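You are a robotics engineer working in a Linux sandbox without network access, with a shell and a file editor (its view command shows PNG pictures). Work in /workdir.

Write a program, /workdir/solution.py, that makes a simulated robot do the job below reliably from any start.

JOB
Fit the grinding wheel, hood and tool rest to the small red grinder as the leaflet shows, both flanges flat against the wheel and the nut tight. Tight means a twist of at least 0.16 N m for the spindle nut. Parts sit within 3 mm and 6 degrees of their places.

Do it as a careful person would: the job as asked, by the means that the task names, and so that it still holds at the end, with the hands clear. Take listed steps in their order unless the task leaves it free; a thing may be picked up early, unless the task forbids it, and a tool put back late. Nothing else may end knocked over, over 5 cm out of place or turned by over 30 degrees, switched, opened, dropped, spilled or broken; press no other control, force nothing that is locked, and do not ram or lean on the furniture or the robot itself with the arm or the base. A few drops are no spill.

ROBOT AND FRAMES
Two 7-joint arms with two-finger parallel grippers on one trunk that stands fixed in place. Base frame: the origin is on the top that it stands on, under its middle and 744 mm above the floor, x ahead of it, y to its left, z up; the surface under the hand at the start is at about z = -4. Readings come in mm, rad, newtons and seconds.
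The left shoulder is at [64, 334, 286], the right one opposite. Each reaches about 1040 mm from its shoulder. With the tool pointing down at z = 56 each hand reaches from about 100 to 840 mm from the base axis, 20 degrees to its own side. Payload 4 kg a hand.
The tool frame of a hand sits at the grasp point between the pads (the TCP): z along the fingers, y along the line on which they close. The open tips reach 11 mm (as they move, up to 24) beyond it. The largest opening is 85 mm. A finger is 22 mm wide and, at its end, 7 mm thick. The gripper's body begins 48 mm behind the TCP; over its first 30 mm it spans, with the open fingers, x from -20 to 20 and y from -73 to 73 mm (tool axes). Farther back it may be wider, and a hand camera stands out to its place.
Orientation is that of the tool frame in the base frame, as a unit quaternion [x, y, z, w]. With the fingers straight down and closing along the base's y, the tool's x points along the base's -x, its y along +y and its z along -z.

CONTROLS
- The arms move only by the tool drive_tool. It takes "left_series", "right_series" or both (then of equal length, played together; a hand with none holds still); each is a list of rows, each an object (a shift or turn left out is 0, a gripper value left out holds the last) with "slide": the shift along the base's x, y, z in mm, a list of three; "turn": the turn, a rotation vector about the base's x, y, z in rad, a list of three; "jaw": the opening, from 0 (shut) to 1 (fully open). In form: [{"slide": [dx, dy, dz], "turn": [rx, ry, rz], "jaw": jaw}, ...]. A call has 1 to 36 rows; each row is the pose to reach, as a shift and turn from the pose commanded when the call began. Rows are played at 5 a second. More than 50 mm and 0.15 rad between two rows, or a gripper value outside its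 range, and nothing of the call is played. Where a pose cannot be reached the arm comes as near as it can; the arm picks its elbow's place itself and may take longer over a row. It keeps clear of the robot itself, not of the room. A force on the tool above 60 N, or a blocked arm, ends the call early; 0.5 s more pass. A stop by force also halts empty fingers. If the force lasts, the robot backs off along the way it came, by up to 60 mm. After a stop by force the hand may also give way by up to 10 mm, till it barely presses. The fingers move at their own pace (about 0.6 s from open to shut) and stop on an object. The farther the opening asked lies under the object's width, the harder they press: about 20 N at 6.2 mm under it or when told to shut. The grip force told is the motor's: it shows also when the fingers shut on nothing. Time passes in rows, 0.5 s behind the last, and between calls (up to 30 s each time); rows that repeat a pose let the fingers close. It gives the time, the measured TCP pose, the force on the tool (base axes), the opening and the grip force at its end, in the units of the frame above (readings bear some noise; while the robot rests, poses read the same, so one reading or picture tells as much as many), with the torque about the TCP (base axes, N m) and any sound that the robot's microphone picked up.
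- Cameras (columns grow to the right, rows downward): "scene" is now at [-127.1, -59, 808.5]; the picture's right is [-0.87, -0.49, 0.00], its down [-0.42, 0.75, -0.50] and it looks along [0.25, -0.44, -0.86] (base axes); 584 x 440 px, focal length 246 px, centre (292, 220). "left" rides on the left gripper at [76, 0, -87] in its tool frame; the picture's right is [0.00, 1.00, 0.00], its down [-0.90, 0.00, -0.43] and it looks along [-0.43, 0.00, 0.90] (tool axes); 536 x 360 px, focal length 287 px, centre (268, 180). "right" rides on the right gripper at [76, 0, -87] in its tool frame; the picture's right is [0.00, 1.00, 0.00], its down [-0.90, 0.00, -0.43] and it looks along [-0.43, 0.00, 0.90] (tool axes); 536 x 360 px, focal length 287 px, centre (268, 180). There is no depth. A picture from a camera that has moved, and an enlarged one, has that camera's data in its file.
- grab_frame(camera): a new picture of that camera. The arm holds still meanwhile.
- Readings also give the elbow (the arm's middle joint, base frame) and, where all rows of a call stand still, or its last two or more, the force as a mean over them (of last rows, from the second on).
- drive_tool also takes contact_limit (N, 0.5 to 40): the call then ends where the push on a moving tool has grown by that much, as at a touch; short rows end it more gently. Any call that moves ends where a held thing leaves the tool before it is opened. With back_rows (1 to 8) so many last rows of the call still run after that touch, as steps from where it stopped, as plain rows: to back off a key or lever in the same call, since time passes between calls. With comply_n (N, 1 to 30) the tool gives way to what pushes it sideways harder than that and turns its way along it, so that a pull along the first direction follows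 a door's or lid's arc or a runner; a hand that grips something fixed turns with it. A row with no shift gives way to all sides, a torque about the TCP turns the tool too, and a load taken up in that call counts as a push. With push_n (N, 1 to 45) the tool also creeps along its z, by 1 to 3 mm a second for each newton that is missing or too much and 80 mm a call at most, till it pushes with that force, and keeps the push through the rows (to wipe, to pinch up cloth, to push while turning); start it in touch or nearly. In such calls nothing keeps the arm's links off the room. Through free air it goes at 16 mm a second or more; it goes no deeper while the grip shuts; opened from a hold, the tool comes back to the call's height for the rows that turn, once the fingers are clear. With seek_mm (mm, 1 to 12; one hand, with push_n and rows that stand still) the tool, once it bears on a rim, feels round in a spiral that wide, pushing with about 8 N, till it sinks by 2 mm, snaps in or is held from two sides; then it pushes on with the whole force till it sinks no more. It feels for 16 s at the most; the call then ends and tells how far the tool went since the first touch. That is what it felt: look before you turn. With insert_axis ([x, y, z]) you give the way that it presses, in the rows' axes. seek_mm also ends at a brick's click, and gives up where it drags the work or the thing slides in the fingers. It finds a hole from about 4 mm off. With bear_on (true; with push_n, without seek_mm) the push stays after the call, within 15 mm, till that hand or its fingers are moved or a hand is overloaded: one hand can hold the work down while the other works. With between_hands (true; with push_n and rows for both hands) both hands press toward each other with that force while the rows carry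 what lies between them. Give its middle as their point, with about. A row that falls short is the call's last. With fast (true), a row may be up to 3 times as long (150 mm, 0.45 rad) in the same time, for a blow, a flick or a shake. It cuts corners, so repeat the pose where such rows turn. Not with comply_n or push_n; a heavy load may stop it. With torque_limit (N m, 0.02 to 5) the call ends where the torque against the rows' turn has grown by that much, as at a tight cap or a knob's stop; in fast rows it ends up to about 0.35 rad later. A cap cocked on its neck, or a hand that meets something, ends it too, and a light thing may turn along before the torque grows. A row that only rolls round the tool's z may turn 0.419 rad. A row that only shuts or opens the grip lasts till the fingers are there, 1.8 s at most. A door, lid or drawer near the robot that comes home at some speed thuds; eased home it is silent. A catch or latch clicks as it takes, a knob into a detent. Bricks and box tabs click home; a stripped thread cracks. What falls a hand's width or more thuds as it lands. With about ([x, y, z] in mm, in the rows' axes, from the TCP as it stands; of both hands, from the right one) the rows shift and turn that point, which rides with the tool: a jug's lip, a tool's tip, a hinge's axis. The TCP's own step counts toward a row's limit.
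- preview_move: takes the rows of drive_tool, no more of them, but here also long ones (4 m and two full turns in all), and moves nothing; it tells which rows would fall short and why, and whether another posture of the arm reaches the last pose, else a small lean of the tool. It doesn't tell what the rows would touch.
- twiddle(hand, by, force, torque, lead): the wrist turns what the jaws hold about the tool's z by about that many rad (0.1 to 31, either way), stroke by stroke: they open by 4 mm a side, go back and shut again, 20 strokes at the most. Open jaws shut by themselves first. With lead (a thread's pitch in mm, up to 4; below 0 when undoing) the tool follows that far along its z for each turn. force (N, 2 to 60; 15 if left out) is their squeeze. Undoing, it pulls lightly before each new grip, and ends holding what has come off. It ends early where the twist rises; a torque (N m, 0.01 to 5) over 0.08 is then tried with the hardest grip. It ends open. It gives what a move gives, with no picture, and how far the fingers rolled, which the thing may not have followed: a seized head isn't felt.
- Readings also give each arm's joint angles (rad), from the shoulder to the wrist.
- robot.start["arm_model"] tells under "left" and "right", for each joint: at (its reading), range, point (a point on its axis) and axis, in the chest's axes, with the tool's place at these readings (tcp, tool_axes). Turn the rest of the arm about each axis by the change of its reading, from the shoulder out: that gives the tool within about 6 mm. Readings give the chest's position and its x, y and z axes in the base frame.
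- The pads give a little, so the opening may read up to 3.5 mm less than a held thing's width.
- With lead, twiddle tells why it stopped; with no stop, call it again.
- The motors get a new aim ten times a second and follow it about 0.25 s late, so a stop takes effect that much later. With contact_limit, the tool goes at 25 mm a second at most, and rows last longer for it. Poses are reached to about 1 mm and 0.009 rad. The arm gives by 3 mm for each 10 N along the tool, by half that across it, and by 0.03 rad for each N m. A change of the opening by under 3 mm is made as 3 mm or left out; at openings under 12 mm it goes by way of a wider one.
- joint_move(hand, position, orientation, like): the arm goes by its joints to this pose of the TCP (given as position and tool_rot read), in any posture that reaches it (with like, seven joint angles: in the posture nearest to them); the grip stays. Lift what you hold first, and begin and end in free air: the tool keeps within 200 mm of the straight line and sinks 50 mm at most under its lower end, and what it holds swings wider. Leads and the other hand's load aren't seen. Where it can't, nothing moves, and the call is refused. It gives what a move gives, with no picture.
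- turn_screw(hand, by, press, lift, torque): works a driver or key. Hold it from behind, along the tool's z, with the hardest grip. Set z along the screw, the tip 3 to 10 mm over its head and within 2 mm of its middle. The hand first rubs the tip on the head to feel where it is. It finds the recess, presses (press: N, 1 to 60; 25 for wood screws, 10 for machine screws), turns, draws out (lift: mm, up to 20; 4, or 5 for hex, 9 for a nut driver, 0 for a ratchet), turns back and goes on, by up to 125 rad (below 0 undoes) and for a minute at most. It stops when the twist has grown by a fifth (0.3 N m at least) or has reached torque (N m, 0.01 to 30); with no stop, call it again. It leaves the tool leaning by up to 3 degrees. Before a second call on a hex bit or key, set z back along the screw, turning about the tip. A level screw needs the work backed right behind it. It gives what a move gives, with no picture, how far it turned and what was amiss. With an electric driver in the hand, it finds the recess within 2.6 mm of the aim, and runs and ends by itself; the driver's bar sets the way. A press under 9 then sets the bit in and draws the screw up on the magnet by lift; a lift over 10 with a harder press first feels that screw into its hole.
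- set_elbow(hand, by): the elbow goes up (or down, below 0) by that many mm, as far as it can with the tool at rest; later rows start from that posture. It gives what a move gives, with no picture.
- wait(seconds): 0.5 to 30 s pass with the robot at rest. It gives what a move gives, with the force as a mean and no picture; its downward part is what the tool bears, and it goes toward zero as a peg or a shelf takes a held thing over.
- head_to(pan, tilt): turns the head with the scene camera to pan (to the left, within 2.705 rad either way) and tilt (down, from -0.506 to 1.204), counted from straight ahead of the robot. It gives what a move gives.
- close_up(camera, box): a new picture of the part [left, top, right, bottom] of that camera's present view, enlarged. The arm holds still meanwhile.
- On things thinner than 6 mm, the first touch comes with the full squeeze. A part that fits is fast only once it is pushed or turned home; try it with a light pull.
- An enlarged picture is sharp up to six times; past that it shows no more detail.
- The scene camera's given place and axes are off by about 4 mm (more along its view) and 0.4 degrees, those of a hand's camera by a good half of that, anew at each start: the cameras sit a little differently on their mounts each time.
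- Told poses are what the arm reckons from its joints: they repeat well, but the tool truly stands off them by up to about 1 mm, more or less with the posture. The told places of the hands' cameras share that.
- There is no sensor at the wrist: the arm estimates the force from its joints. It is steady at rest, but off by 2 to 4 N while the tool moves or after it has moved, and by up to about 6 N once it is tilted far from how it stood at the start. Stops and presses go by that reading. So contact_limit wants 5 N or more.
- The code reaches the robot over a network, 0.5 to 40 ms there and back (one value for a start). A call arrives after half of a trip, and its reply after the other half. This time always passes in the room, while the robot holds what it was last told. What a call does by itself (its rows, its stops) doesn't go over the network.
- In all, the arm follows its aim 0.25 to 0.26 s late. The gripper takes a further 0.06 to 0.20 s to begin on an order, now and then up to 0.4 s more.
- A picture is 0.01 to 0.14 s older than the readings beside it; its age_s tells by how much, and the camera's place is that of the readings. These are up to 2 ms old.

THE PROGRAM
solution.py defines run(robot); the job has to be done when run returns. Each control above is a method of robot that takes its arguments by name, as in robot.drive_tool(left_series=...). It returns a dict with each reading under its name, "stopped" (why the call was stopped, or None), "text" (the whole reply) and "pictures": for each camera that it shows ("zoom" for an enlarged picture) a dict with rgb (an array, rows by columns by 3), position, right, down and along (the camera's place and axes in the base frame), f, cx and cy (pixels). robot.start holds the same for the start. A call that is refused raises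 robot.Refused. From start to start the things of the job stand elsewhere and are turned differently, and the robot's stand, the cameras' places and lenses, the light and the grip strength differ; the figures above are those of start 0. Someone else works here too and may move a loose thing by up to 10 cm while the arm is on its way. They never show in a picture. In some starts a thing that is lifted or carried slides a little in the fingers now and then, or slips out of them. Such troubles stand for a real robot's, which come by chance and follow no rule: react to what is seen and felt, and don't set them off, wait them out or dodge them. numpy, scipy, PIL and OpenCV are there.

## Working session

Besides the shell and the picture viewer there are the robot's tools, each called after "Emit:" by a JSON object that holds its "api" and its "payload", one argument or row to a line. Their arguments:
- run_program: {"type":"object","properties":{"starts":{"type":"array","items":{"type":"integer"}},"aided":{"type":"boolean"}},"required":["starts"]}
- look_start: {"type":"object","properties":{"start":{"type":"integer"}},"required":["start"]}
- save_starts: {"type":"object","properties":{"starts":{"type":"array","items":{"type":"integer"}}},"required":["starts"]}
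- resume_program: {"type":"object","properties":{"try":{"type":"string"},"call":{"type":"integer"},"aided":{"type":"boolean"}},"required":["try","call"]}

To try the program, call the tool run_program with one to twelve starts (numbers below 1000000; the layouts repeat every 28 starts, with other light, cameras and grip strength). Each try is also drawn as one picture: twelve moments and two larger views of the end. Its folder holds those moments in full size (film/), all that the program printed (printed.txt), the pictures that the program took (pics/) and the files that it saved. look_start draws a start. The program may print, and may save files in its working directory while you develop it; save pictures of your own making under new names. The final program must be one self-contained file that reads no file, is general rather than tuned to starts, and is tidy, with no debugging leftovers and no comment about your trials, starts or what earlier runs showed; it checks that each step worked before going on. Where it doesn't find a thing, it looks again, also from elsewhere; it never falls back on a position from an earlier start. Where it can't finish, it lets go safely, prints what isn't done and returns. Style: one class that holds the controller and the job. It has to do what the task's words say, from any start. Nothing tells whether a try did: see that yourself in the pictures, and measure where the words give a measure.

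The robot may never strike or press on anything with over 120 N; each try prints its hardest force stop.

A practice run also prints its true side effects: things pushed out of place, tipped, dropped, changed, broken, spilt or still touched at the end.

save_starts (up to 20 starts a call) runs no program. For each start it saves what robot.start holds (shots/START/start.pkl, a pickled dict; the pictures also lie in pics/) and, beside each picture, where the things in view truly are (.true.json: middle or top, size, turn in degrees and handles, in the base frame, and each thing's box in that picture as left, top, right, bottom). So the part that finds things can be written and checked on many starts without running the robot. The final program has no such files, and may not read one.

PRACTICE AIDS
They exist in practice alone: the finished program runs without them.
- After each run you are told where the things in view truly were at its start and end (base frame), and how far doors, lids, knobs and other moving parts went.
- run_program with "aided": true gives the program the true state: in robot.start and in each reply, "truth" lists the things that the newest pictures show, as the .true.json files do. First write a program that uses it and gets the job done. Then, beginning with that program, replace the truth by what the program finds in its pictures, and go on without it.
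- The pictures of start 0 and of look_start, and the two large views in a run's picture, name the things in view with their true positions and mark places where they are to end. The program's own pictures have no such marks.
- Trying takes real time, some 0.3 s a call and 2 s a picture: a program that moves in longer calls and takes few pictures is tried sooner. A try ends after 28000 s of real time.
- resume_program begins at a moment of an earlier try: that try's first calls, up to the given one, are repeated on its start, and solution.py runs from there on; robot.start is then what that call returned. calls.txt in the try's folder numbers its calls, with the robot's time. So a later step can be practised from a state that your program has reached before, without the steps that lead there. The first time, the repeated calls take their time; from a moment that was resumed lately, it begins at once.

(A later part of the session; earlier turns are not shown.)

```bash
cd /workdir && cat src/e_arm.py src/f_grasp.py
```

```text
# ---------------------------------------------------------------- the robot

UPPER_ARM, FOREARM, HAND, FULL_OPENING = 420.8, 314.3, 309.6, 85.0
JOINT_SIGNS = {"right": np.array([1, 1, -1, 1, -1, 1, -1]), "left": np.array([-1, 1, 1, 1, 1, 1, 1])}
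SWIVELS = np.linspace(-1.0, 1.0, 11)
TRUNK = model_of(block((-80, -48, 0), (50, 48, 170)) + block((-200, -25, 170), (25, 25, 700))
                 + block((-260, -110, 700), (-40, 110, 900)))
COLUMN = model_of(drum(0, 50, 700, 50) + drum(0, 75, 8, 75))
BENCH = model_of(block((-3000, -3000, -100), (3000, 3000, 0)))


def tip_reach(width):
    """How far the finger tips stand beyond the TCP at this opening."""
    return np.sqrt(57.5 ** 2 - (width / 2 - 5.7) ** 2) - 33.4


@functools.lru_cache(None)
def fingers(width):
    """The gripper as its own camera sees it, in the tool's frame."""
    tip, half, pieces = tip_reach(width), width / 2, []
    for side in (-1, 1):
        inner, seam, outer, root = side * half, side * (half + 1.6), side * (half + 6.65), tip - 37.5
        for y in (inner, seam, outer):
            pieces += line((11, y, root + 1), (11, y, tip - 3), 2)
        pieces += line((-11, inner, root + 12), (-11, inner, tip - 3), 2)
        pieces += line((-8, inner, tip), (8, inner, tip), 2) + line((-10, inner, root), (10, inner, root), 2)
        for z in (root, tip - 3.45):
            pieces += line((11, seam, z), (11, outer, z), 1)
        for x, near, far, low, high in ((11, 0, 6.65, root, tip), (9, 6.65, 14, root, tip - 17),
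                                        (19.5, 3, 45, -80, root - 1)):
            y = sorted((side * (half + near), side * (half + far)))
            pieces += block((-x, y[0], low), (x, y[1], high))
    return model_of(pieces)


def hand_balls(width):
    """Balls that wrap the hand, in the tool's frame: place, radius and the room wanted round each."""
    tip, half = tip_reach(width), width / 2
    rows = [(0, 0, z, 46, 35) for z in range(-120, -320, -48)]
    for side in (-1, 1):
        rows += [(x * wide, side * (half + y), tip - z, 1, 2)
                 for x in (-1, 0, 1) for y in (1, 6) for wide, z in ((10, 1), (10, 8), (10, 20), (10, 36))]
        rows += [(x, side * (half + 9), tip - 50, 5, 3) for x in (-14.5, 14.5)]
        rows += [(0, side * (half + 9), tip - 28, 7, 5), (0, side * (half + 15), tip - 50, 14, 6)]
        rows += [(x, side * y, -50, 2, 6) for x in (-18, 18) for y in (8, 35, 62)]
        rows += [(0, side * y, -75, 22, 12) for y in (16, 51)]
        rows += [(side * 20, 0, -98, 22, 14), (70, side * 25, -105, 28, 25)]
    return np.array(rows, float)


def roll_bend_roll(axes):
    return np.stack([np.arctan2(axes[..., 1, 2], axes[..., 0, 2]), np.arccos(axes[..., 2, 2].clip(-1, 1)),
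                     np.arctan2(axes[..., 2, 1], -axes[..., 2, 0])], -1)


def solve_arm(shoulder, tools):
    """Joint angles by tool pose and swivel of the elbow, and the wrist's distance by tool pose."""
    wrists = tools[:, :3, 3] - HAND * tools[:, :3, 2] - shoulder
    distance = np.linalg.norm(wrists, axis=1)
    span = distance.clip(110, UPPER_ARM + FOREARM - 0.01)[:, None, None]
    out = unit(wrists)[:, None]
    side = unit(np.cross(Z, out))
    along = (UPPER_ARM ** 2 - FOREARM ** 2 + span ** 2) / (2 * span)
    bow = np.cos(SWIVELS)[:, None] * np.cross(out, side) + np.sin(SWIVELS)[:, None] * side
    elbows = along * out + np.sqrt(UPPER_ARM ** 2 - along ** 2) * bow
    upper, fore = unit(elbows), unit(wrists[:, None] - elbows)
    hinge = unit(np.cross(upper, fore))
    wrist_axes = np.stack([np.cross(hinge, fore), hinge, fore], -2) @ (tools[:, None, :3, :3] * [-1, -1, 1])
    return np.concatenate([roll_bend_roll(np.stack([np.cross(hinge, upper), hinge, upper], -1)),
                           np.arccos((upper * fore).sum(-1, keepdims=True).clip(-1, 1)),
                           roll_bend_roll(wrist_axes)], -1), distance


def squeeze(room, wanted):
    """A cost that is 0 with the room wanted, 1 with none, and soars beyond."""
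    lack = 1 - room / wanted
    return lack.clip(0, 1) ** 2 + (lack > 1) * (8 + 2 * lack)


def strain(shoulder, courses):
    """How hard each course, a series of tool poses, is on the joints; and the posture to begin it in."""
    joints, distance = solve_arm(shoulder, courses.reshape(-1, 4, 4))
    joints = joints.reshape(*courses.shape[:2], len(SWIVELS), 7)
    distance = distance.reshape(*courses.shape[:2], 1)
    rolls = np.abs(np.unwrap(joints[..., 4::2], axis=1))
    cost = (squeeze(distance - 249, 35) + squeeze(726 - distance, 50) + squeeze(2.0 - joints[..., 5], 0.2)
            + squeeze(joints[..., 5] - 0.15, 0.3) + squeeze(2.98 - rolls, 0.3).sum(-1)).max(1) + SWIVELS ** 2
    return cost.min(1), joints[np.arange(len(cost)), 0, cost.argmin(1)]


def polar(shoulder, tool, last_joint):
    """A tool pose as the wrist's bearing, distance and height, and the tool's tilt and spin seen from
    there. The spin is counted the way the last joint is wound."""
    wrist = tool[:3, 3] - HAND * tool[:3, 2] - shoulder
    bearing = np.arctan2(wrist[1], wrist[0])
    facing = turn(-bearing * Z) @ tool @ DOWN
    tilt = unit(np.cross(Z, facing[:3, 2])) * np.arccos(facing[2, 2].clip(-1, 1))
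    spin = wrap(heading(turn(-tilt) @ facing) + last_joint) - last_joint
    return np.array([bearing, np.hypot(*wrist[:2]), wrist[2], *tilt[:2], spin])


def from_polar(shoulder, values):
    bearing, distance, height, tilt_x, tilt_y, spin = values
    return (shift(*shoulder) @ turn(bearing * Z) @ shift(distance, 0, height) @ turn((tilt_x, tilt_y, 0))
            @ turn(spin * Z) @ DOWN @ shift(z=HAND))


# ---------------------------------------------------------------- ways to hold the parts
# A pinch is the pose of the finger tips, with z back along the fingers, the width between them and a cost.

Grasp = collections.namedtuple("Grasp", "tool width cost")
Plan = collections.namedtuple("Plan", "hand grasp start goal final")
ROLLS = (0, *np.outer((0.15, 0.3, 0.5, 0.75, 1.05, 1.4, 1.75, 2.1, 2.45, 2.8), (-1, 1)).ravel(), np.pi)
APPROACH = np.array([shift(z=-back) for back in (130, 45, 0)])
ACROSS = turn(np.pi / 2 * Z)
PLAY = 10


def by_corner(x, lean):
    """Finger tips that slant to a round part's axis, with their leading corner at x."""
    return shift(x, 0, 8 * (lean - 0.8)) @ turn(lean * Y) @ shift(x=11)


def ring_pinches(name, size):
    part = PARTS[name]
    free = min((BOARD + part.radius - part.pocket[3]) * size - 2.4, 8)
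    square = [(shift(x=out) @ turn(lean * Y) @ shift(z=-over), part.width, (out / 11) ** 2 + (8 - over) / 6)
              for out in (0, 3, 6, 9, 11) for lean in (0, -0.2, 0.2, -0.4, 0.4) for over in {8, free, 0.7 * free}]
    pinches = square + [(ABOUT_FACE @ tips, width, cost + 2) for tips, width, cost in square if "flange" in name]
    rim = min(np.abs(part.faces)) * size
    for flip, face in zip((ABOUT_FACE, ALONE), part.faces):
        bites = [(-rim - 2.5, part.width, 1.5), (1.1 - rim, part.width, 1.2 + 2 / rim)]
        bites.append((rim + 1.1, 24.2, 2.3) if abs(face) * size > rim + 4 else (max(rim - 6, -rim), part.width, 2.3))
        if "flange" in name or flip is ALONE:
            pinches += [(flip @ by_corner(x, lean), width, cost)
                        for x, width, cost in bites for lean in (0.55, 0.8, 1.05, 1.28)]
    return pinches


def wheel_pinches(size):
    """By its faces; or, for a wheel that lies, between its rim and its bore."""
    return ([(flip @ shift(z=out * size) @ ACROSS, 16, (out - 30) / 10)
             for out in (30, 44) for flip in (ALONE, ABOUT_FACE)]
            + [(shift(y=side * size) @ by_corner(8 * size - 5, 0.8), 53, 2) for side in (-36, 36)])


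def site_pinches(sites, size):
    """From all round each site, which is a pose with y along the closing line, a width and a cost."""
    return [(rigid(sized(size) @ site) @ turn(angle * Y) @ shift(aside, 0, -depth) @ flip, width,
             cost + abs(aside) / 30 + (17 - depth) ** 2 / 200)
            for site, width, cost in sites for angle in np.arange(24) * np.pi / 12
            for aside in (0, -6, 6) for depth in (5, 11, 17) for flip in (ALONE, ABOUT_FACE)]


HOOD_SITES = ([(shift(0, SOCKET_Y, 8) @ ACROSS, 12, 0), (shift(0, SOCKET_Y, -25), 12, 1.5)]
              + [(turn(angle * X) @ shift(y=71) @ ACROSS, 32, 1 + angle) for angle in (0.5, 0.9, 1.3)]
              + [(turn(angle * X) @ shift(x, y), width, 2 + angle) for angle in (0.4, 1.1, 1.8)
                 for x, y, width in ((14, 72.1, 3.8), (-15, 63.8, 20.5))])
REST_SITES = ([(shift(z=-4) @ ACROSS, 48, 0), (shift(0, -10, -3) @ ACROSS @ turn(np.pi / 24 * Y), 48, 0.5)]
              + [(shift(x, 0, -4), 32, 0.4 + abs(x) / 20) for x in (0, -19, 19)]
              + [(shift(0, 0.5, -40) @ side, 12, 1) for side in (ALONE, ACROSS)]
              + [(shift(x, y, -5) @ turn(np.pi / 2 * X), 10, 1.5) for x, y in ((0, 10), (-17, 3), (17, 3))])


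@functools.lru_cache(None)
def grasps(name, size):
    """Ways to hold a part, with the tool's pose given in the part's frame."""
    if name in STACK:
        pinches = wheel_pinches(size) if name == "wheel" else ring_pinches(name, size)
    else:
        pinches = site_pinches(HOOD_SITES if name == "hood" else REST_SITES, size)
    if name == "hood":  # its shell would hide the peg from a camera on that side
        pinches = [(tips, width, cost + (tips[1, 0] < 0)) for tips, width, cost in pinches]
    found = [Grasp(tips @ DOWN @ shift(z=-tip_reach(width * size)), width * size, cost)
             for tips, width, cost in pinches]
    points = size * PARTS[name].model["edge"][:, :3]

    def clear(grasp):
        x, _, z = carry(inverse(grasp.tool), points).T
        return (z > -42 - (np.abs(x) - 45).clip(0)).all() and all(
            gaps(fingers(grasp.width + play), grasp.tool, points).min() > 1.4 for play in (4, PLAY))

    return found if name in STACK else list(filter(clear, found))


def likenesses(name, pose):
    """The poses in which a part looks the same as in this one, the upright ones first."""
    if name not in STACK:
        return np.array([rigid(pose)])
    level = rigid(pose) @ turn(np.arctan2(-pose[2, 1], pose[2, 2]) * X)
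    flips = [ALONE] if "flange" in name else [ALONE, ABOUT_FACE]
    return np.array([level @ flip @ turn(roll * X) for roll in ROLLS for flip in flips])


def attitudes(name, tumbled=False):
    """But for its heading: the usual ways a part rests, the steady ones first; or else all ways it may lean."""
    if name in STACK:
        leans = (0, 0.4, 0.8, 1.2, 1.57) if tumbled else (0, 0.9, 1.57)
        return [turn(lean * Y) for lean in (*leans, *np.negative(leans[1:] if "flange" in name else ()))]
    if tumbled:
        return [turn(lean * Y) @ turn(roll * X) for lean in np.linspace(-np.pi / 2, np.pi / 2, 7)
                for roll in np.linspace(0, 2 * np.pi, int(11.5 * np.cos(lean)) + 1, endpoint=False)]
    if name == "hood":
        return [turn(spin) for spin in (0.768 * X, 1.57 * Y, -1.57 * Y, 0 * X, -2.4 * X)]
    return [turn(spin) for spin in (0 * X, 1.35 * X, -1.35 * X, 1.17 * Y, -1.17 * Y, -3 * X)]


def standing(model, attitude):
    """The pose in which a model in this attitude stands on z = 0, with its middle over the origin."""
    middle, low = carry(attitude, model["middle"]), carry(attitude, model["edge"][:, :3]).min(0)
    return shift(-middle[0], -middle[1], -low[2]) @ attitude
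```

```bash
cd /workdir && cat src/d_vision.py
```

```text
# ---------------------------------------------------------------- pictures

def view_of(picture, mount=np.eye(4), screens=()):
    """A picture with its camera's pose. Screens are (model, pose) pairs that hide things in it."""
    axes = np.column_stack([picture["right"], picture["down"], picture["along"]])
    camera = pose_of(picture["position"], Rotation.from_matrix(axes).as_matrix())
    rgb = np.asarray(picture["rgb"], np.float32)
    return {"camera": camera @ mount, "f": picture["f"], "centre": np.array([picture["cx"], picture["cy"]]),
            "rgb": rgb, "tone": np.log(cv2.GaussianBlur(rgb, (0, 0), 0.6) + 0.5 * rgb.mean() + 1),
            "screens": list(screens)}


def to_pixels(view, local):
    return view["centre"] + view["f"] * local[..., :2] / np.maximum(local[..., 2:], 1.0)


def project(view, points):
    return to_pixels(view, carry(inverse(view["camera"]), points))


def on_level(view, pixels, z):
    """Where the rays through pixels meet the level plane at z."""
    flat = (np.asarray(pixels, float) - view["centre"]) / view["f"]
    rays = np.concatenate([flat, np.ones_like(flat[..., :1])], -1) @ view["camera"][:3, :3].T
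    eye = view["camera"][:3, 3]
    return eye + rays * (z - eye[2]) / np.minimum(rays[..., 2:], -1e-3)


def in_sight(view, points, skip=None):
    pixels = project(view, points)
    seen = ((pixels > 2) & (pixels < np.array(view["rgb"].shape[1::-1]) - 2)).all(-1)
    for model, pose in view["screens"]:
        if model is not skip:
            back = inverse(pose)
            seen[seen] = ~hidden(model, carry(back, points[seen]), carry(back, view["camera"][:3, 3]))
    return seen


def seen_edges(view, model, pose):
    points, tangents = outline(model, carry(inverse(pose), view["camera"][:3, 3]))
    seen = in_sight(view, carry(pose, points), skip=model)
    return points[seen], tangents[seen]


def sample(image, pixels):
    """Bilinear samples at a two-dimensional array of pixel places."""
    grid = np.asarray(pixels, np.float32) - 0.5
    return cv2.remap(image, grid[..., 0], grid[..., 1], cv2.INTER_LINEAR, borderMode=cv2.BORDER_REPLICATE)


def probe(view, model, pose, reach):
    """The picture's edges that lie within reach of each seen edge point, across it."""
    points, tangents = seen_edges(view, model, pose)
    if len(points) < 3:
        return None
    local = inverse(view["camera"]) @ pose
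    pixels = to_pixels(view, carry(local, points))
    along = unit(to_pixels(view, carry(local, points + 0.1 * tangents)) - pixels)
    normals = np.stack([-along[:, 1], along[:, 0]], 1)
    zoom = view["f"] / np.median(carry(local, points)[:, 2])
    half = int(np.clip(reach * zoom, 2, 60)) + 3
    steps = np.arange(-half, half + 1.0)
    across = pixels[:, None] + steps[:, None] * normals[:, None]
    strips = [np.mean([sample(view["tone"], across + (k + j) * along[:, None]) for j in (-0.5, 0.5)], 0)
              for k in (-2, 0, 2)]
    slopes = np.array([strip[:, 2:] - strip[:, :-2] for strip in strips])
    mean = slopes.mean(0)
    strength = np.sqrt(np.maximum((mean ** 2).sum(-1) - 1.5 * slopes.var(0).sum(-1), 0))
    before, middle, after = strength[:, :-2], strength[:, 1:-1], strength[:, 2:]
    peak = (middle > before) & (middle >= after)
    offsets = steps[2:-2] + peak * 0.5 * (before - after) / np.minimum(before - 2 * middle + after, -1e-9)
    halo = cv2.dilate(middle.astype(np.float32), np.ones((1, 7), np.uint8))
    weights = peak * middle ** 2 / (middle ** 2 + 0.07 ** 2) * (middle > 0.3 * halo)
    return {"points": points, "pixels": pixels, "normals": normals,
            "offsets": offsets, "weights": weights, "zoom": zoom}


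def fit(scene, spread, blurs):
    """Adjusts parameters till the edges of scene(parameters), a list of (view, model, pose), lie on
    the pictures' edges. The parameters start at 0 and are expected within about their spread; blurs
    are the distances over which edges attract, stage by stage. Returns the parameters and, for each
    entry of the scene, the numbers of edge points that are confirmed and that are in sight."""
    spread = np.asarray(spread, float)
    values = np.zeros(len(spread))

    def misses(trial):
        return [((project(view, carry(pose, found["points"])) - found["pixels"]) * found["normals"]).sum(1)
                for (view, _, pose), found in zip(scene(trial), probes) if found]

    for blur in blurs:
        probes = [probe(view, model, pose, 3 * blur) for view, model, pose in scene(values)]
        live = [found for found in probes if found]
        if not live:
            break
        rates = [np.stack(columns, 1) / 1e-3
                 for columns in zip(*(misses(values + 1e-3 * step) for step in np.diag(spread)))]
        change = np.zeros(len(spread))
        for _ in range(8):
            matrix, pull = np.eye(len(spread)), -values / spread
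            for found, rate in zip(live, rates):
                sigma = max(0.7, blur * found["zoom"])
                odds = found["weights"] * np.exp(-0.5 * ((found["offsets"] - (rate @ change)[:, None]) / sigma) ** 2)
                total = odds.sum(1) + 1e-9
                weight = total / (total + 0.15) / sigma ** 2
                matrix += rate.T @ (rate * weight[:, None])
                pull += rate.T @ (weight * (odds * found["offsets"]).sum(1) / total)
            change = np.linalg.solve(matrix, pull)
        values = values + change * spread
    return values, np.array([support(*entry) for entry in scene(values)])


def support(view, model, pose):
    """The numbers of edge points that the picture confirms, and that are in sight."""
    found = probe(view, model, pose, 0.5)
    if not found:
        return 0.0, 0
    near = np.abs(found["offsets"]) < max(1.0, 0.25 * found["zoom"])
    return (found["weights"] * near).max(1).sum(), len(near)


def share(counts):
    confirmed, in_view = np.reshape(counts, (-1, 2)).sum(0)
    return confirmed / (in_view + 5)


def evidence(counts):
    """How much speaks for a pose: the more edges are in sight and confirmed, the more."""
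    return np.sum(np.dot(counts, (1, -0.4)))


def resemblance(view, model, pose):
    """How well, from 0 to 1, a picture shows a part's contour all round, with its colour inside."""
    found = probe(view, model, pose, 1.5)
    if not found:
        return 0
    camera = inverse(pose) @ view["camera"]
    eye, aside = camera[:3, 3], found["normals"] @ camera[:3, :2].T
    inward = sum(side * hidden(model, 2 * (found["points"] + 0.8 * side * aside) - eye, eye) for side in (-1, 1))
    tones = sample(view["tone"], project(view, carry(pose, [found["points"] + 1.5 * inward[:, None] * aside])))[0]
    hue = np.array(HUES[COATS[int(model["paint"][0, 3])]])
    discolour = np.linalg.norm(tones @ [(1, -1), (0, 2), (-1, -1)] - hue, axis=1) / (0.5 + 0.3 * np.linalg.norm(hue))
    edged = (found["weights"] * (np.abs(found["offsets"]) < max(1.5, 0.8 * found["zoom"]))).max(1) > 0.3
    shown = (edged * np.exp(-discolour ** 4))[inward != 0]
    spots = np.linalg.svd(found["pixels"] - found["pixels"].mean(0), full_matrices=False)[0]
    sectors = np.floor(np.arctan2(*((spots - spots.min(0)) / np.ptp(spots, axis=0) - 0.5)[inward != 0].T) * 8 / np.pi)
    return sum(shown[sectors == sector].mean() for sector in set(sectors)) / max(len(set(sectors)), 13)


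def ranked(results):
    """Results that begin with their score, the best first."""
    return sorted(results, key=lambda result: -result[0])


def best_of(results):
    return ranked(results)[0]


def distinct(results, keep, apart=np.inf, unlike=0.6):
    """The best of some (score, pose) pairs, without those that lie near a better one and are turned like it."""
    best = []
    for score, pose in ranked(results):
        if len(best) < keep and all(np.linalg.norm(pose[:3, 3] - other[:3, 3]) > apart
                                    or np.linalg.norm(pose[:3, :3] - other[:3, :3]) > unlike for _, other in best):
            best.append((score, pose))
    return best


def refine(views, members, pose, spread, blurs, axes=np.eye(3)):
    """Fits the pose of a thing whose members are (model, pose) pairs. The spread is that of its shift and
    its turn along the axes, and of its size. Returns the share of its edges that is confirmed, and the pose."""
    def placed(values):
        return nudged(pose, axes @ values[:3], axes @ values[3:6]) @ sized(1 + values[6])

    values, counts = fit(lambda trial: [(view, model, placed(trial) @ local)
                                        for view in views for model, local in members],
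                         np.maximum(spread, 1e-7), blurs)
    return share(counts), placed(values)


def triangulate(views, model, pose, lean=0.1):
    """Fits a pose in two views whose rays may miss each other a little.
    Returns the evidence for it, the lesser resemblance, and the pose."""
    skew = unit(np.cross(*(pose[:3, 3] - view["camera"][:3, 3] for view in views)))

    def scene(trial):
        return [(view, model, nudged(pose, trial[:3] + miss * trial[6] * skew, trial[3:6]))
                for view, miss in zip(views, (1, 0))]

    values, counts = fit(scene, (5, 5, 10, lean, lean, 0.1, 1), np.geomspace(3, 0.25, 6))
    return evidence(counts), min(resemblance(*entry) for entry in scene(values)), scene(values)[1][2]


def cue_maps(view, slack, bench):
    """Maps of where edges of eight directions lie within slack pixels, followed by one for each tint."""
    tone = view["tone"]
    across, down = cv2.Sobel(tone, -1, 1, 0) / 4, cv2.Sobel(tone, -1, 0, 1) / 4
    spot = cv2.getStructuringElement(cv2.MORPH_ELLIPSE, (2 * int(slack) + 1,) * 2)
    maps = []
    for cos, sin in ((np.cos(angle), np.sin(angle)) for angle in np.arange(8) * np.pi / 8):
        slope = (np.linalg.norm(across * cos + down * sin, axis=2)
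                 - 1.5 * np.linalg.norm(down * cos - across * sin, axis=2)).clip(0)
        near = cv2.GaussianBlur(cv2.dilate(slope ** 2 / (slope ** 2 + 0.08 ** 2), spot), (0, 0), slack / 2)
        maps.append(near - 0.8 * cv2.blur(near, (int(12 * slack),) * 2))
    grid = np.stack(np.meshgrid(np.arange(4, tone.shape[1], 8), np.arange(4, tone.shape[0], 8)), -1)
    ground = on_level(view, grid, bench + 36)
    clear = in_sight(view, ground)
    close = clear & (np.linalg.norm((ground - view["camera"][:3, 3])[..., :2], axis=-1) < 600)
    ground_tone = np.median(tone[4::8, 4::8][close | ~close.any()], 0)
    maps += [cv2.GaussianBlur(((tone - ground_tone) @ tint).clip(0, 1), (0, 0), slack / 2) - 0.3
             for tint in TINTS.values()]
    corners = cv2.cornerMinEigenVal(tone.mean(2), int(5 * slack))
    maps.append((corners / 0.002).clip(0, 1) - 0.3)
    maps = np.array(maps, np.float32) * cv2.resize(clear.astype(np.float32), tone.shape[1::-1])
    maps[:, [0, -1]] = 0
    return maps


def cues(view, members, pose, count=70):
    """Points of a thing in the base frame, each with the number of the map that should show it."""
    edges, paints = [], []
    for model, local in members:
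        placed = pose @ local
        points, tangents = outline(model, carry(inverse(placed), view["camera"][:3, 3]))
        along = project(view, carry(placed, points + 0.1 * tangents)) - project(view, carry(placed, points))
        direction = np.round(np.arctan2(along[:, 0], -along[:, 1]) * 8 / np.pi) % 8
        edges.append(np.column_stack([carry(placed, points), direction]))
        paints.append(np.column_stack([carry(placed, model["paint"][:, :3]), model["paint"][:, 3] + 8]))
    edges = np.vstack(edges)
    return edges[np.linspace(0, len(edges) - 1, count).astype(int)], np.vstack(paints)


def search(view, members, stances, bench, slack, centre, radius, keep=5):
    """The likeliest poses of a thing that stands within radius of centre in one of the stances, which
    are its poses at x = y = 0. Slack is the search's grain in mm."""
    eye, height = view["camera"][:3, 3], view["rgb"].shape[0]
    zoom = view["f"] / np.linalg.norm(eye - (*centre[:2], bench))
    slack = max(slack, 1.5 / zoom)
    maps = cue_maps(view, slack * zoom, bench)
    maps = maps.reshape(-1, maps.shape[2])
    back = inverse(view["camera"])
    tiles = int(np.ceil(4 * radius / (eye[2] - bench)))
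    strips = np.array_split(np.arange(-radius, radius + 1, 1.2 * slack), tiles)
    found = []
    for xs, ys in itertools.product(strips, repeat=2):
        places = np.stack(np.meshgrid(xs + centre[0], ys + centre[1], [0.0]), -1).reshape(-1, 3)
        places = places[np.linalg.norm(places[:, :2] - centre[:2], axis=1) <= radius]
        places = places[in_sight(dict(view, screens=()), places + bench * Z)][:32000]
        if not len(places):
            continue
        middle = places.mean(0)
        offsets = ((places - middle) @ back[:3, :3].T).astype(np.float32)
        for stance in stances:
            edges, paints = cues(view, members, shift(*middle) @ stance)
            rows = np.vstack([edges, paints])
            weights = np.r_[np.full(len(edges), 1 / len(edges)), np.full(len(paints), 0.5 / len(paints))]
            x, y, z = offsets.T[:, :, None] + carry(back, rows[:, :3]).T[:, None].astype(np.float32)
            scale = np.float32(view["f"]) / np.maximum(z, 1)
            across = x * scale + np.float32(view["centre"][0] - 0.5)
            down = (y * scale + np.float32(view["centre"][1] - 0.5)).clip(0, height - 1)
            scores = cv2.remap(maps, across, down + (height * rows[:, 3]).astype(np.float32),
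                               cv2.INTER_NEAREST) @ weights.astype(np.float32)
            found.append((scores.max(), shift(*places[scores.argmax()]) @ stance))
    return distinct(found, keep, 4 * slack)


def bare_places(view, bench):
    """Places round which the view shows nothing but the bench, each with the radius that is free."""
    span = np.arange(-300, 301, 5)
    grid = np.stack(np.meshgrid(span, span, [0]), -1)[:, :, 0] + on_level(view, view["centre"], bench)
    seen, tone = in_sight(dict(view, screens=()), grid), sample(view["tone"], project(view, grid))
    light = tone.mean(-1)
    hue = tone - light[..., None]
    plain = (seen & (np.linalg.norm(hue - np.median(hue[seen], 0), axis=-1) < 0.09)
             & (np.abs(light - cv2.blur(light, (5, 5))) < 0.1) & (np.abs(light - np.median(light[seen])) < 0.4))
    free = 5 * cv2.distanceTransform(np.pad(plain, 1).astype(np.uint8), cv2.DIST_L2, 3)[1:-1:6, 1:-1:6]
    return np.column_stack([grid[::6, ::6][free > 45], free[free > 45]])
```

```bash
cd /workdir && cat src/a_geom.py src/b_shape.py src/c_kit.py
```

```text
"""Fits the grinding wheel, the hood and the tool rest to the small grinder.

Things are found by laying edge models of them over the hand cameras' pictures.
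Lengths are in mm and angles in rad. A pose is a 4 x 4 matrix; that of a part of
the kit also carries the kit's size, which is measured on the grinder.
"""
import collections
import contextlib
import functools
import itertools

import cv2
import numpy as np
from scipy.spatial.transform import Rotation

X, Y, Z = np.eye(3)
COMPASS = np.array([(np.cos(angle), np.sin(angle), 0) for angle in np.arange(16) * np.pi / 8])
HANDS = ("right", "left")


# ---------------------------------------------------------------- poses

def unit(v):
    return v / np.maximum(np.linalg.norm(v, axis=-1, keepdims=True), 1e-12)


def wrap(angle):
    return (angle + np.pi) % (2 * np.pi) - np.pi


def circle(middle, radius):
    return middle + radius * COMPASS


def pose_of(place=(0, 0, 0), axes=np.eye(3)):
    pose = np.eye(4)
    pose[:3, :3], pose[:3, 3] = axes, place
    return pose


def shift(x=0.0, y=0.0, z=0.0):
    return pose_of((x, y, z))


def turn(vector):
    return pose_of(axes=cv2.Rodrigues(np.array(vector, float))[0])


def sized(size):
    return pose_of(axes=size * np.eye(3))


def rigid(pose):
    """The pose without its size."""
    return pose_of(pose[:3, 3], unit(pose[:3, :3].T).T)


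def carry(pose, points):
    return np.asarray(points, float) @ pose[:3, :3].T + pose[:3, 3]


def inverse(pose):
    return np.linalg.inv(pose)


def heading(pose):
    return np.arctan2(pose[1, 0], pose[0, 0])


def upright(pose):
    return rigid(pose)[2, 2] > 0.98


def difference(start, goal):
    """The shift and the rotation vector, in base axes, that lead from one pose to another."""
    spin = rigid(goal)[:3, :3] @ rigid(start)[:3, :3].T
    return goal[:3, 3] - start[:3, 3], Rotation.from_matrix(spin).as_rotvec()


def nudged(pose, slide, spin=(0, 0, 0)):
    """The pose shifted, and turned about its own origin, in base axes."""
    return pose_of(pose[:3, 3] + slide, turn(spin)[:3, :3] @ pose[:3, :3])


ALONE, DOWN, ABOUT_FACE = np.eye(4), turn(np.pi * X), turn(np.pi * Z)


# ---------------------------------------------------------------- edge models
# A model is made of pieces: "edge" rows are points with their tangents, "flank" rows lie on
# a surface round the x axis, "paint" rows are points whose colour differs from the bench's by
# one of the tints, a "solid" is a convex body that hides things and stands in the way, and
# "corner" rows bound the solids.

TINTS = {"red": (3.3, -3.3, 0), "green": (-3.3, 3.3, 0), "grey": (-4, 0, 4), "yellow": (0, 4, -4),
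         "pale": (0.8, 0.8, 0.8)}
HUES = {"red": (0.65, 0), "green": (-0.1, 0.8), "grey": (0, 0), "yellow": (0.55, 0.28), "pale": (0.05, 0)}
COATS = [*TINTS, "printed"]


def line(start, end, step):
    start, end = np.array(start, float), np.array(end, float)
    count = max(1, int(np.linalg.norm(end - start) / step + 0.43))
    points = start + np.outer((np.arange(count) + 0.5) / count, end - start)
    return [("edge", np.hstack([points, np.tile(unit(end - start), (count, 1))]))]


def loop(corners, step):
    return [piece for a, b in zip(corners, corners[1:] + corners[:1]) for piece in line(a, b, step)]


def oblong(x, y, z, half_x, half_y, step):
    return loop([(x + i * half_x, y + j * half_y, z) for i, j in ((1, 1), (-1, 1), (-1, -1), (1, -1))], step)


def paint(coat, *coordinates):
    return [("paint", np.array(list(itertools.product(*coordinates, [COATS.index(coat)])), float))]


def ring(x, radius, step, span=(0, 2 * np.pi)):
    count = max(8, int(radius * (span[1] - span[0]) / step))
    angle = span[0] + (np.arange(count) + 0.5) / count * (span[1] - span[0])
    cos, sin, zero = np.cos(angle), np.sin(angle), np.zeros(count)
    return [("edge", np.stack([zero + x, radius * cos, radius * sin, zero, -sin, cos], 1))]


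def block(low, high):
    planes = np.column_stack([np.vstack([-np.eye(3), np.eye(3)]), np.r_[np.negative(low), high]])
    return [("solid", planes), ("corner", np.array([low, high]))]


def box(low, high, step):
    pieces = block(low, high)
    for corner in itertools.product((0, 1), repeat=3):
        for axis in np.flatnonzero(np.array(corner) == 0):
            start = np.where(corner, high, low).astype(float)
            pieces += line(start, start + np.eye(3)[axis] * (high[axis] - low[axis]), step)
    return pieces


def drum(x0, r0, x1, r1):
    angle = np.arange(24) * np.pi / 12
    slope, radius = (r1 - r0) / (x1 - x0), max(r0, r1)
    sides = np.stack([np.full(24, -slope), np.cos(angle), np.sin(angle),
                      np.full(24, r0 - slope * x0 - 0.009 * radius)], 1) / np.hypot(1, slope)
    return [("solid", np.vstack([sides, [-1, 0, 0, -x0], [1, 0, 0, x1]])),
            ("corner", np.array([(x0, -radius, -radius), (x1, radius, radius)]))]


def cone(x0, r0, x1, r1, step):
    count = max(1, int(np.hypot(x1 - x0, r1 - r0) / step + 0.43))
    rows = [(x0 + t * (x1 - x0), r0 + t * (r1 - r0), (r1 - r0) / (x1 - x0), side)
            for t in (np.arange(count) + 0.5) / count for side in (-1, 1)]
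    return [("flank", np.array(rows))] + drum(x0, r0, x1, r1)


def disc(x0, x1, radius, step):
    return cone(x0, radius, x1, radius, step) + ring(x0, radius, step) + ring(x1, radius, step)


def model_of(pieces):
    def rows(kind, width):
        return np.vstack([np.zeros((0, width))] + [data for name, data in pieces if name == kind])
    corners = np.vstack([rows("corner", 3), rows("edge", 6)[:, :3]])
    return {"edge": rows("edge", 6), "flank": rows("flank", 4), "paint": rows("paint", 4),
            "solid": [data for name, data in pieces if name == "solid"],
            "middle": (corners.min(0) + corners.max(0)) / 2, "half": np.ptp(corners, axis=0) / 2}


def gaps(model, pose, points, enough=np.inf):
    """How far points in the base frame are, at least, from the model's solids; roughly where it is enough."""
    local, size = carry(inverse(pose), points), np.linalg.norm(pose[:3, 0])
    apart = functools.reduce(np.maximum, np.moveaxis(np.abs(local - model["middle"]) - model["half"], -1, 0))
    near = apart * size < enough
    local = local[near].T
    apart[near] = np.maximum(apart[near], np.min([(planes[:, :3] @ local - planes[:, 3:]).max(0)
                                                  for planes in model["solid"]], 0))
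    return apart * size


def hidden(model, points, eye):
    """Which points the model's solids hide from the eye, all in the model's frame."""
    covered = np.zeros(len(points), bool)
    for planes in model["solid"]:
        out = points @ planes[:, :3].T - planes[:, 3] + 0.05
        rate = (eye - points) @ planes[:, :3].T
        cross = -out / np.where(np.abs(rate) < 1e-9, 1e-9, rate)
        enter = np.where(rate <= -1e-9, cross, 0).max(1).clip(0)
        covered |= enter < np.where(rate > -1e-9, cross, 1).min(1).clip(None, 1)
    return covered


def outline(model, eye):
    """Points and tangents of the edges that the eye sees, in the model's frame."""
    x, radius, slope, side = model["flank"].T
    cos = (radius + slope * (eye[0] - x)) / max(np.hypot(eye[1], eye[2]), 1e-6)
    angle = np.arctan2(eye[2], eye[1]) + side * np.arccos(cos.clip(-1, 1))
    flank = np.stack([x, radius * np.cos(angle), radius * np.sin(angle),
                      np.ones_like(x), slope * np.cos(angle), slope * np.sin(angle)], 1)
    rows = np.vstack([model["edge"], flank[np.abs(cos) < 0.98]])
    rows = rows[~hidden(model, rows[:, :3], eye)]
    return rows[:, :3], rows[:, 3:]


# ---------------------------------------------------------------- the kit, at its nominal size
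# The grinder's frame has its origin in the spindle's shoulder, x out along the spindle and z up.
# Every part's frame lies parallel to it once the part is fitted.

SPINDLE_HEIGHT, SPINDLE_RADIUS, THREAD_START, SPINDLE_END = 100.0, 6.35, 64.5, 67.3
SOCKET_X, SOCKET_Y, SOCKET_TOP, PEG_DEPTH, PLATE_TOP, BOARD = 32.0, 82.5, -31.5, 23.0, -93.0, 9.0
WORKPLACE = [(SOCKET_X, -SOCKET_Y, -30), (SOCKET_X, SOCKET_Y, -30), (40, 0, 7)]


def grinder_model():
    pieces = cone(0, SPINDLE_RADIUS, 48, SPINDLE_RADIUS, 2) + ring(48, SPINDLE_RADIUS, 1.5)
    pieces += drum(48, SPINDLE_RADIUS, THREAD_START, SPINDLE_RADIUS)
    pieces += cone(THREAD_START, 5, SPINDLE_END, 5, 1) + ring(SPINDLE_END, 5, 1) + disc(-12, 0, 9.5, 2)
    pieces += cone(-26, 22.1, -12, 19.05, 2) + ring(-12, 19.05, 3) + ring(-26, 22.1, 3)
    pieces += cone(-39.5, 46, -26, 22.1, 5) + drum(-48, 50.2, -39.5, 46)
    pieces += cone(-190, 50.2, -48, 50.2, 6) + drum(-208, 45, -190, 50.2)
    pieces += block((-170, -39, PLATE_TOP), (-60, 39, -30)) + block((-28, -8, 22), (-12, 8, 40))
    for y in (-SOCKET_Y, SOCKET_Y):
        pieces += box((SOCKET_X - 11, y - 11, PLATE_TOP), (SOCKET_X + 11, y + 11, SOCKET_TOP), 3)
        pieces += oblong(SOCKET_X, y, SOCKET_TOP, 7.7, 7.7, 2)
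    pieces += oblong(-75.75, 0, PLATE_TOP, 135.25, 94.8, 6)
    pieces += block((-211, -94.8, -SPINDLE_HEIGHT), (59.5, 94.8, PLATE_TOP))
    pieces += paint("red", (-180, -140, -100, -55), (-30, 30), [0]) + paint("red", [-20], [0], [0])
    return model_of(pieces + paint("grey", (10, 50), (-55, 0, 55), [PLATE_TOP]))


def bored(pieces, faces, bore):
    return model_of(pieces + ring(faces[0], bore, 1.2) + ring(faces[1], bore, 1.2))


def flange_model(hub_side):
    pieces = disc(-2.5, 2.5, 24, 2) + disc(*sorted((2.5 * hub_side, 7.5 * hub_side)), 12.1, 1.5)
    return bored(pieces + paint("yellow", [0], (-12, 12), (-12, 12)), (-2.5 * hub_side, 7.5 * hub_side), 7.3)


def hood_model():
    span = (0.012, 2.176)
    pieces = ring(-16, 74, 3, span) + ring(16, 74, 3, span) + ring(-16, 56.8, 3, span)
    for angle in span:
        out = np.array([0, np.cos(angle), np.sin(angle)])
        pieces += line(74 * out - 16 * X, 74 * out + 16 * X, 2) + line(74 * out - 16 * X, 57 * out - 16 * X, 3)
    cuts = np.linspace(*span, 17)
    for start, end in zip(cuts, cuts[1:]):
        out = np.array([0, np.cos((start + end) / 2), np.sin((start + end) / 2)])
        pieces += paint("red", [0], [73 * out[1]], [73 * out[2]])
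        for inner, x in ((71, 16), (57.1, -14)):
            pieces.append(("solid", np.array([
                [*out, 73.75], [*-out, -inner], [-1, 0, 0, 16], [1, 0, 0, x],
                [0, np.sin(start), -np.cos(start), 0.04], [0, -np.sin(end), np.cos(end), 0.04]])))
    return model_of(pieces + box((-6, SOCKET_Y - 6, -54.5), (6, SOCKET_Y + 6, 13), 3))


def rest_model():
    profile = [(-16, -10), (16, -10), (16, 0), (-13.2, 0), (-13.2, 4.8), (-16, 4.8)]
    pieces = block((-24, -16, -10), (24, 16, 0)) + block((-24, -16, 0), (24, -13.2, 4.8))
    for x in (-24, 24):
        pieces += loop([(x, *corner) for corner in profile], 2)
    for corner in profile:
        pieces += line((-24, *corner), (24, *corner), 2)
    return model_of(pieces + box((-6, -5.5, -53), (6, 6.5, -9), 2) + paint("grey", (-17, 0, 17), (-9, 9), [-5]))


def leaflet_model():
    pieces = loop([(-210, -96, 2), (210, -96, 2), (210, 51, 265), (-210, 51, 265)], 12)
    for rise in np.linspace(0.1, 0.8, 5):
        pieces += paint("printed", np.linspace(-170, 170, 5), [147 * rise - 96], [265 * rise])
        pieces += paint("pale", (-203, 203), [147 * rise - 96], [265 * rise])
    (_, planes), corners = block((-210, -96, 0), (210, 96, 265))
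    return model_of(pieces + [("solid", np.vstack([planes, [0, -0.873, 0.488, 84.7]])), corners])


GRINDER = grinder_model()
COLLAR = bored(disc(-6.75, 6.75, 11.5, 1.2) + paint("grey", [0], (-6, 6), (-6, 6)), (-6.75, 6.75), 7.3)
BUSH = bored(disc(-7, 7, 9.8, 1.2) + ring(-7.8, 9, 1.2) + ring(7.8, 9, 1.2) + drum(-7.8, 9, 7.8, 9)
             + paint("green", [0], (-5, 5), (-5, 5)), (-7.8, 7.8), 7.3)
NUT = bored(cone(-5.5, 16.8, 5.5, 16.8, 1.5) + ring(-5.5, 16.7, 4) + ring(5.5, 16.7, 4)
            + drum(-6.5, 15.8, 6.5, 15.8) + ring(-6.5, 15.8, 1.5) + ring(6.5, 15.8, 1.5)
            + paint("grey", [0], (-8, 8), (-8, 8)), (-6.5, 6.5), 6.25)
WHEEL = bored(cone(-8, 62.3, 8, 62.3, 1.2) + ring(-8, 62.3, 4) + ring(8, 62.3, 4)
              + paint("pale", [0], (-37, 37), (-37, 37)), (-8, 8), 10.5)
HOLDER = model_of(box((-75, -40, 0), (75, 40, BOARD), 4) + box((-61, -11, BOARD), (-39, 11, 34), 3)
                  + box((39, -11, BOARD), (61, 11, 34), 3))
LEAFLET = leaflet_model()

# A part: its model, where it sits on the grinder, how wide it is between the fingers, and for those
# that go on the spindle their radius, their faces and their pocket (middle, half length, half width, top).
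Part = collections.namedtuple("Part", "model seat width radius faces pocket", defaults=[None] * 3)
PARTS = {
    "collar": Part(COLLAR, (6.75, 0, 0), 23, 11.5, (-6.75, 6.75), (-124.3, 11.3, 14, 13.8)),
    "inner flange": Part(flange_model(-1), (21, 0, 0), 48, 24, (-7.5, 2.5), (-79.9, 7, 24, 19)),
    "bush": Part(BUSH, (31.3, 0, 0), 19.6, 9.8, (-7.8, 7.8), (-35, 12.1, 12.6, 13.1)),
    "wheel": Part(WHEEL, (31.5, 0, 0), 16, 62.5, (-8, 8), (115.5, 12.5, 53, 32)),
    "outer flange": Part(flange_model(1), (42.5, 0, 0), 48, 24, (-2.5, 7.5), (15.2, 7, 24, 19)),
    "nut": Part(NUT, (57, 0, 0), 34, 17, (-6.5, 6.5), (60.5, 11.1, 18.1, 15.7)),
    "hood": Part(hood_model(), (SOCKET_X, 0, 0), 32),
    "tool rest": Part(rest_model(), (SOCKET_X, -SOCKET_Y - 0.5, -1.5), 48),
}
STACK = [name for name, part in PARTS.items() if part.pocket]


def rack_model():
    pieces = box((-150, -55, 0), (150, 55, BOARD), 8)
    pieces += paint("yellow", np.linspace(-135, 135, 6), (-42, 42), [BOARD])
    for x, half_x, half_y, top in (PARTS[name].pocket for name in STACK):
        pieces += oblong(x, 0, top, half_x, half_y, 6) + block((x - half_x, -half_y, 0), (x + half_x, half_y, top))
    return model_of(pieces)


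def in_rack(name):
    return shift(PARTS[name].pocket[0], 0, BOARD + PARTS[name].radius)


RACK = rack_model()
```

```bash
cd /workdir && sed -n 268,280p src/g_job.py; cat lg.sh sm.sh rc.py | head -80; ls runs | tail -12; cat hook.py
```

```text
        self.bare.append(bare_places(view, self.bench))
        return view

    def views_of(self, places, distance):
        """Yields views of the bench at these places, as far as a hand gets there."""
        views = []
        for place in places:
            centre = np.array([*place[:2], self.bench + 30])
            try:
                views.append(self.look_at(circle(centre, distance / 4), distance, views, self.bench + distance - 110))
            except Trouble:
                continue
            yield views[-1], centre
#!/bin/bash
# lg.sh RUN START FROMCALL TOCALL [exclude-regex]
awk -v a=$3 -v b=$4 '$1~/^[0-9]+$/ && $1+0>=a && $1+0<=b' runs/$(printf %03d $1)_start$2/log.txt | grep -Ev "${5:-  fit|  text|search}" | sed 's/  */ /g; s/k1.000//' | cut -c1-${W:-170}
#!/bin/bash
# sm.sh RUN : one-line summaries
for d in runs/$(printf %03d $1)_*; do echo -n "${d:9}: "; awk '/ OFF /{n=$4; if($5!~/^[0-9]/){v=$6;a=$7}else{v=$5;a=$6}; o[n]=v "/" int(a*57.3+.5)} / feel /{f=$4} /REGRASP/{r++} /!!/{t++} / cpu /{c=$4} END{printf "feel %s",f; for(k in o) printf " %s %s",substr(k,1,3),o[k]; print " regr",r+0,"tr",t+0,"cpu",c}' $d/log.txt; grep TWISTS $d/log.txt | awk '{printf "   n%d",NF-3; for(i=NF-9;i<=NF;i++) printf " %s",$i; print ""}'; done
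import sys,pickle,numpy as np
np.set_printoptions(suppress=True,precision=1)
r,s,a,b=map(int,sys.argv[1:5]); st,rec=pickle.load(open(f'runs/{r:03d}_start{s}/rec.pkl','rb')); h='right'
for i,(c,k,R) in enumerate(rec,1):
    for hh in('left','right'):
        if hh+'_series' in k or k.get('hand')==hh: h=hh
    if a<=i<=b and h+'_position' in R and c not in('close_up','grab_frame'):
        rows=k.get(h+'_series',[]); ex=[l for l in R['text'].split('\n') if not l.startswith(('left','right','chest','head','time'))]
        print(i,c[:5],len(rows),rows[-1].get('jaw','') if rows else '','t%.1f'%R['time_s'],np.array(R[h+'_position']),'F',np.array(R[h+'_contact_force']),'w',R[h+'_gripper_width'],'g',R[h+'_finger_force'],ex or '')
032_start35
032_start36
032_start37
032_start38
033_start28
033_start35
033_start36
033_start37
033_start38
033_start39
033_start40
033_start42


# ---- dev hook
import pickle, time, traceback, sys, builtins
_max = builtins.max
np.set_printoptions(suppress=True, precision=1, linewidth=200)
_log = open('log.txt', 'w'); _F = {'n': 0, 'self': None, 'last': None}
def P(*a):
    builtins.print('%4d %5.0f' % (len(_F.get('rec', [])), _F['self'].state['time_s'] if _F['self'] else 0), *a, file=_log, flush=True)
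def _ps(T): return '%s y%.1f t%.1f k%.3f' % (T[:3, 3], np.degrees(heading(T)), np.degrees(np.arccos(rigid(T)[2, 2].clip(-1, 1))), np.linalg.norm(T[:3, 0]))
def _overlay(view, items, k=1.0):
    im = np.ascontiguousarray((255 * (view['rgb'][:, :, ::-1] / 255.) ** .8).astype(np.uint8))
    for model, pose in items:
        f = probe(view, model, pose, .5)
        if not f: continue
        ok = (f['weights'] * (np.abs(f['offsets']) < max(1, .25 * f['zoom']))).max(1)
        for p, o in zip(f['pixels'], ok):
            cv2.circle(im, tuple(((p - .5) * 16).astype(int).tolist()), 14, (0, 255, 0) if o > .4 else (255, 0, 255), -1, cv2.LINE_AA, 4)
    return cv2.resize(im, (536, 360))
_fit = fit
def _ov(tag, S, extra=''):
    V = {}
    for v, m, p in S: V.setdefault(id(v['rgb']), (v, []))[1].append((m, p))
    _F['n'] += 1; counts = np.array([support(*e) for e in S])
    cv2.imwrite('o%03d_%s.jpg' % (_F['n'], tag.replace(' ', '')), np.hstack([_overlay(*x) for x in list(V.values())[-2:]]))
    P('  fit', _F['n'], tag, 'share %.2f' % share(counts), int(counts[:, 1].sum()), _ps(S[0][2]), 'f%d' % S[-1][0]['f'], extra)
def fit(scene, spread, blurs):
    values, counts = _fit(scene, spread, blurs)
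    fr = sys._getframe(1)
    while fr.f_code.co_name not in vars(Fitter): fr = fr.f_back
    if fr.f_code.co_name in ('spot', 'measure_grinder'): _ov(fr.f_code.co_name + '_' + str(fr.f_locals.get('name', '')), scene(values))
    return values, counts
_best_of = best_of
def best_of(results):
    r = _best_of(results); fr = sys._getframe(1); L = fr.f_locals; n = fr.f_code.co_name
    vs = {'sight': lambda: [L['zoom']], 'second_look': lambda: L['both'], 'measure_held': lambda: L['views'][1:]}.get(n)
    if vs:
        T = r[-1]; nm = L.get('name') or _F['self'].held.name
        _ov(n + '_' + nm, [(v, PARTS[nm].model, T) for v in vs()], 'min %.2f ' % r[1] + _cmp(0, nm, T) if n == 'second_look' else 'score %.2f' % r[0])
    return r
_search = search
def search(*a, **k):
    t = time.process_time(); r = _search(*a, **k); P('  search %.1fs' % (time.process_time() - t), ['%.2f' % s for s, _ in r[:5]]); return r
_NAMES = {'collar': 'spacer collar', 'inner flange': 'wheel flange', 'outer flange': 'wheel flange', 'bush': 'reducing bush', 'wheel': 'grinding wheel', 'nut': 'spindle nut', 'hood': 'wheel hood', 'tool rest': 'tool rest', 'rack': 'wheel rack', 'leaflet': 'leaflet', 'holder': 'peg holder'}
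_MID = {'inner flange': (-2.5, 0, 0), 'outer flange': (2.5, 0, 0), 'hood': (0, 23.3, 9.7), 'tool rest': (0, 0, -24.1), 'rack': (0, 0, 16), 'leaflet': (0, 0, 132.5), 'holder': (0, 0, 17)}
def _cmp(self, name, pose):
    key = 'leaflet' if 'leaflet' in name else name
    T = [t for t in _F.get('truth', []) if t['name'] == _NAMES.get(key)]
    if not T: return ''
    c = carry(pose, _MID.get(key, (0, 0, 0))); t = min(T, key=lambda t: np.linalg.norm(c - t['centre']))
    return 'ERR %s true %s yaw %s tilt %s' % (c - t['centre'], t['centre'], t['yaw'], t['tilt'])
def _wrap(name, after=None):
    f = getattr(Fitter, name, None)
    if f is None: return
    def g(self, *a, **k):
        _F['self'] = self
        try: r = f(self, *a, **k)
        except Trouble as e:
            if _F['last'] is not e: P('!!', name, e)
            _F['last'] = e; raise
        if after: after(self, r, *a, **k)
        return r
    setattr(Fitter, name, g)
def _call(self, r, control, **k):
    _F.setdefault('rec', []).append((control, k, {a: ({c: {x: y for x, y in p.items() if x != 'rgb'} for c, p in b.items()} if a == 'pictures' else b) for a, b in r.items()}))
    if r.get('truth'):
        names = {t['name'] for t in r['truth']}
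        _F['truth'] = [t for t in _F.get('truth', []) if t['name'] not in names or t['name'] == 'leaflet' and t not in r['truth']] + r['truth']
    ex = [l for l in r['text'].split('\n') if not l.startswith(('left', 'right', 'chest', 'head', 'time'))]
    if ex and control in ('drive_tool', 'joint_move', 'wait'): P('  text', control, ex)
_wrap('call', _call)
_wrap('note', lambda s, r, name, pose: P('note', name, _ps(pose), _cmp(s, name, pose)))
_wrap('find_leaflets', lambda s, r: [P('note', n, _ps(p), _cmp(s, n, p)) for n, (_, p) in s.things.items() if 'leaflet' in n])
_wrap('by_joints', lambda s, r, g, j: P('  jm', s.hand, sys._getframe(2).f_code.co_name, g[:3, 3], j, s.reading('joint angles') * JOINT_SIGNS[s.hand]))
_wrap('travel', lambda s, r, c, *a, **k: P('  travel', s.hand, c[0][:3, 3], 'tilt %.2f' % np.arccos(-c[0][2, 2].clip(-1, 1)), s.reading('joint angles') * JOINT_SIGNS[s.hand], 'plan', s.posture(c)))
_tilt = lambda T: np.degrees(np.arccos(-T[2, 2].clip(-1, 1)))
_wrap('plan', lambda s, r, n: P('PLAN', n, r.hand, 'final' if r.final else 'REGRASP ' + _ps(r.goal), 'w%.0f c%.1f' % r.grasp[1:], 'tips', carry(r.grasp.tool, (0, 0, tip_reach(r.grasp.width))), 'z', r.grasp.tool[:3, 2], 'x', r.grasp.tool[:3, 0], 'tilts %.0f %.0f' % (_tilt(r.start @ r.grasp.tool), _tilt(r.goal @ r.grasp.tool))))
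_wrap('sight', lambda s, r, n, *a, **k: P('sight', n, _ps(r), _cmp(s, n, r)))
_wrap('close_look', lambda s, r, n, v, m: _ov('close_' + n, [(r[1], PARTS[n].model, r[2][0])], 'res %.2f ' % r[0] + _cmp(s, n, r[2][0])))
_wrap('off_seat', lambda s, r, n: P('OFF', n, '%.1f %.3f' % tuple(r), (inverse(s.way_in(n)[0]) @ s.things[n][1])[:3, 3]))
_wrap('measure_held', lambda s, r: P('held', s.held[0], s.held[1][:3, 3], _cmp(s, s.held[0], s.tool() @ s.held[1]), 'G', _ps(s.things['grinder'][1])))
def _pushed(s, r, home, *a):
    R = s.at_grinder()[:3, :3]; P('push', r, difference(home, s.tool())[0] @ R, 'F', s.reading('contact_force') @ R, _cmp(s, s.held[0], s.tool() @ s.held[1]))
_wrap('push_home', _pushed); _wrap('ease_on_wheel', _pushed)
_wrap('feel_spindle', lambda s, r: P('feel %.1f' % r, s.reading('contact_force'), s.lag()[0]))
_wrap('start_thread', lambda s, r, w: P('thread', r, '%.1f' % (s.lag()[0] @ w)))
_wrap('turn_nut', lambda s, r, st, p: _F.setdefault('tw', []).append('%d:%d' % (len(st) - 1, 100 * r)))
_wrap('tighten', lambda s, r: P('TWISTS', *_F.pop('tw')))
for _n in ('take', 'insert', 'find', 'locate', 'set_down', 'let_go', 'advance'): _wrap(_n)
def _pic(s, v, *a, **k):
    if _F.get('keep'): _F.setdefault('views', []).append((len(_F['rec']), {k: (cv2.imencode('.png', x.astype(np.uint8))[1] if k == 'rgb' else x) for k, x in v.items() if k != 'tone'}, _F.get('truth'), s.size, s.bench))
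_wrap('picture', _pic)
_MODELS = dict({n: p.model for n, p in PARTS.items()}, G=GRINDER, R=RACK, H=HOLDER, B=BENCH, T=TRUNK, C=COLUMN)
def _save(self, tag):
    d = {k: v for k, v in vars(self).items() if k not in ('robot', 'state')}; d['held'] = d['held'] and tuple(d['held'])
    with open('state_%s.pkl' % tag.replace(' ', ''), 'wb') as f:
        p = pickle.Pickler(f); p.persistent_id = lambda o: next((n for n, m in _MODELS.items() if o is m), None); p.dump((len(_F['rec']), d))
def _load(f):
    u = pickle.Unpickler(f); u.persistent_load = _MODELS.get; return u.load()
def _case(name):
    f = getattr(Fitter, name)
    def g(self, *a, **k):
        d = {k: (dict(v) if isinstance(v, dict) else v) for k, v in vars(self).items() if k not in ('robot', 'bare')}; d['held'] = d['held'] and tuple(d['held']); d['state'].pop('pictures', 0)
        _F.setdefault('cases', []).append((name, len(_F['rec']), d, a)); return f(self, *a, **k)
    setattr(Fitter, name, g)
for _n in ('measure_held', 'off_seat', 'plan'): _case(_n)
_fp0 = Fitter.fit_part
def _fp1(self, name): _save(self, name); return _fp0(self, name)
Fitter.fit_part = _fp1
_run = run
def run(robot):
    t = time.process_time()
    try: _run(robot)
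    except Exception:
        P(traceback.format_exc()); builtins.print(traceback.format_exc()[-100:])
    P('cpu %.0f' % (time.process_time() - t))
    if _F.get('cases'):
        with open('cases.pkl', 'wb') as f:
            p = pickle.Pickler(f); p.persistent_id = lambda o: next((n for n, m in _MODELS.items() if o is m), None); p.dump(_F['cases'])
    pickle.dump(({a: ({c: {x: y for x, y in p.items() if x != 'rgb'} for c, p in b.items()} if a == 'pictures' else b) for a, b in robot.start.items()}, _F.get('rec')), open('rec.pkl', 'wb'))
_F['keep'] = True
```

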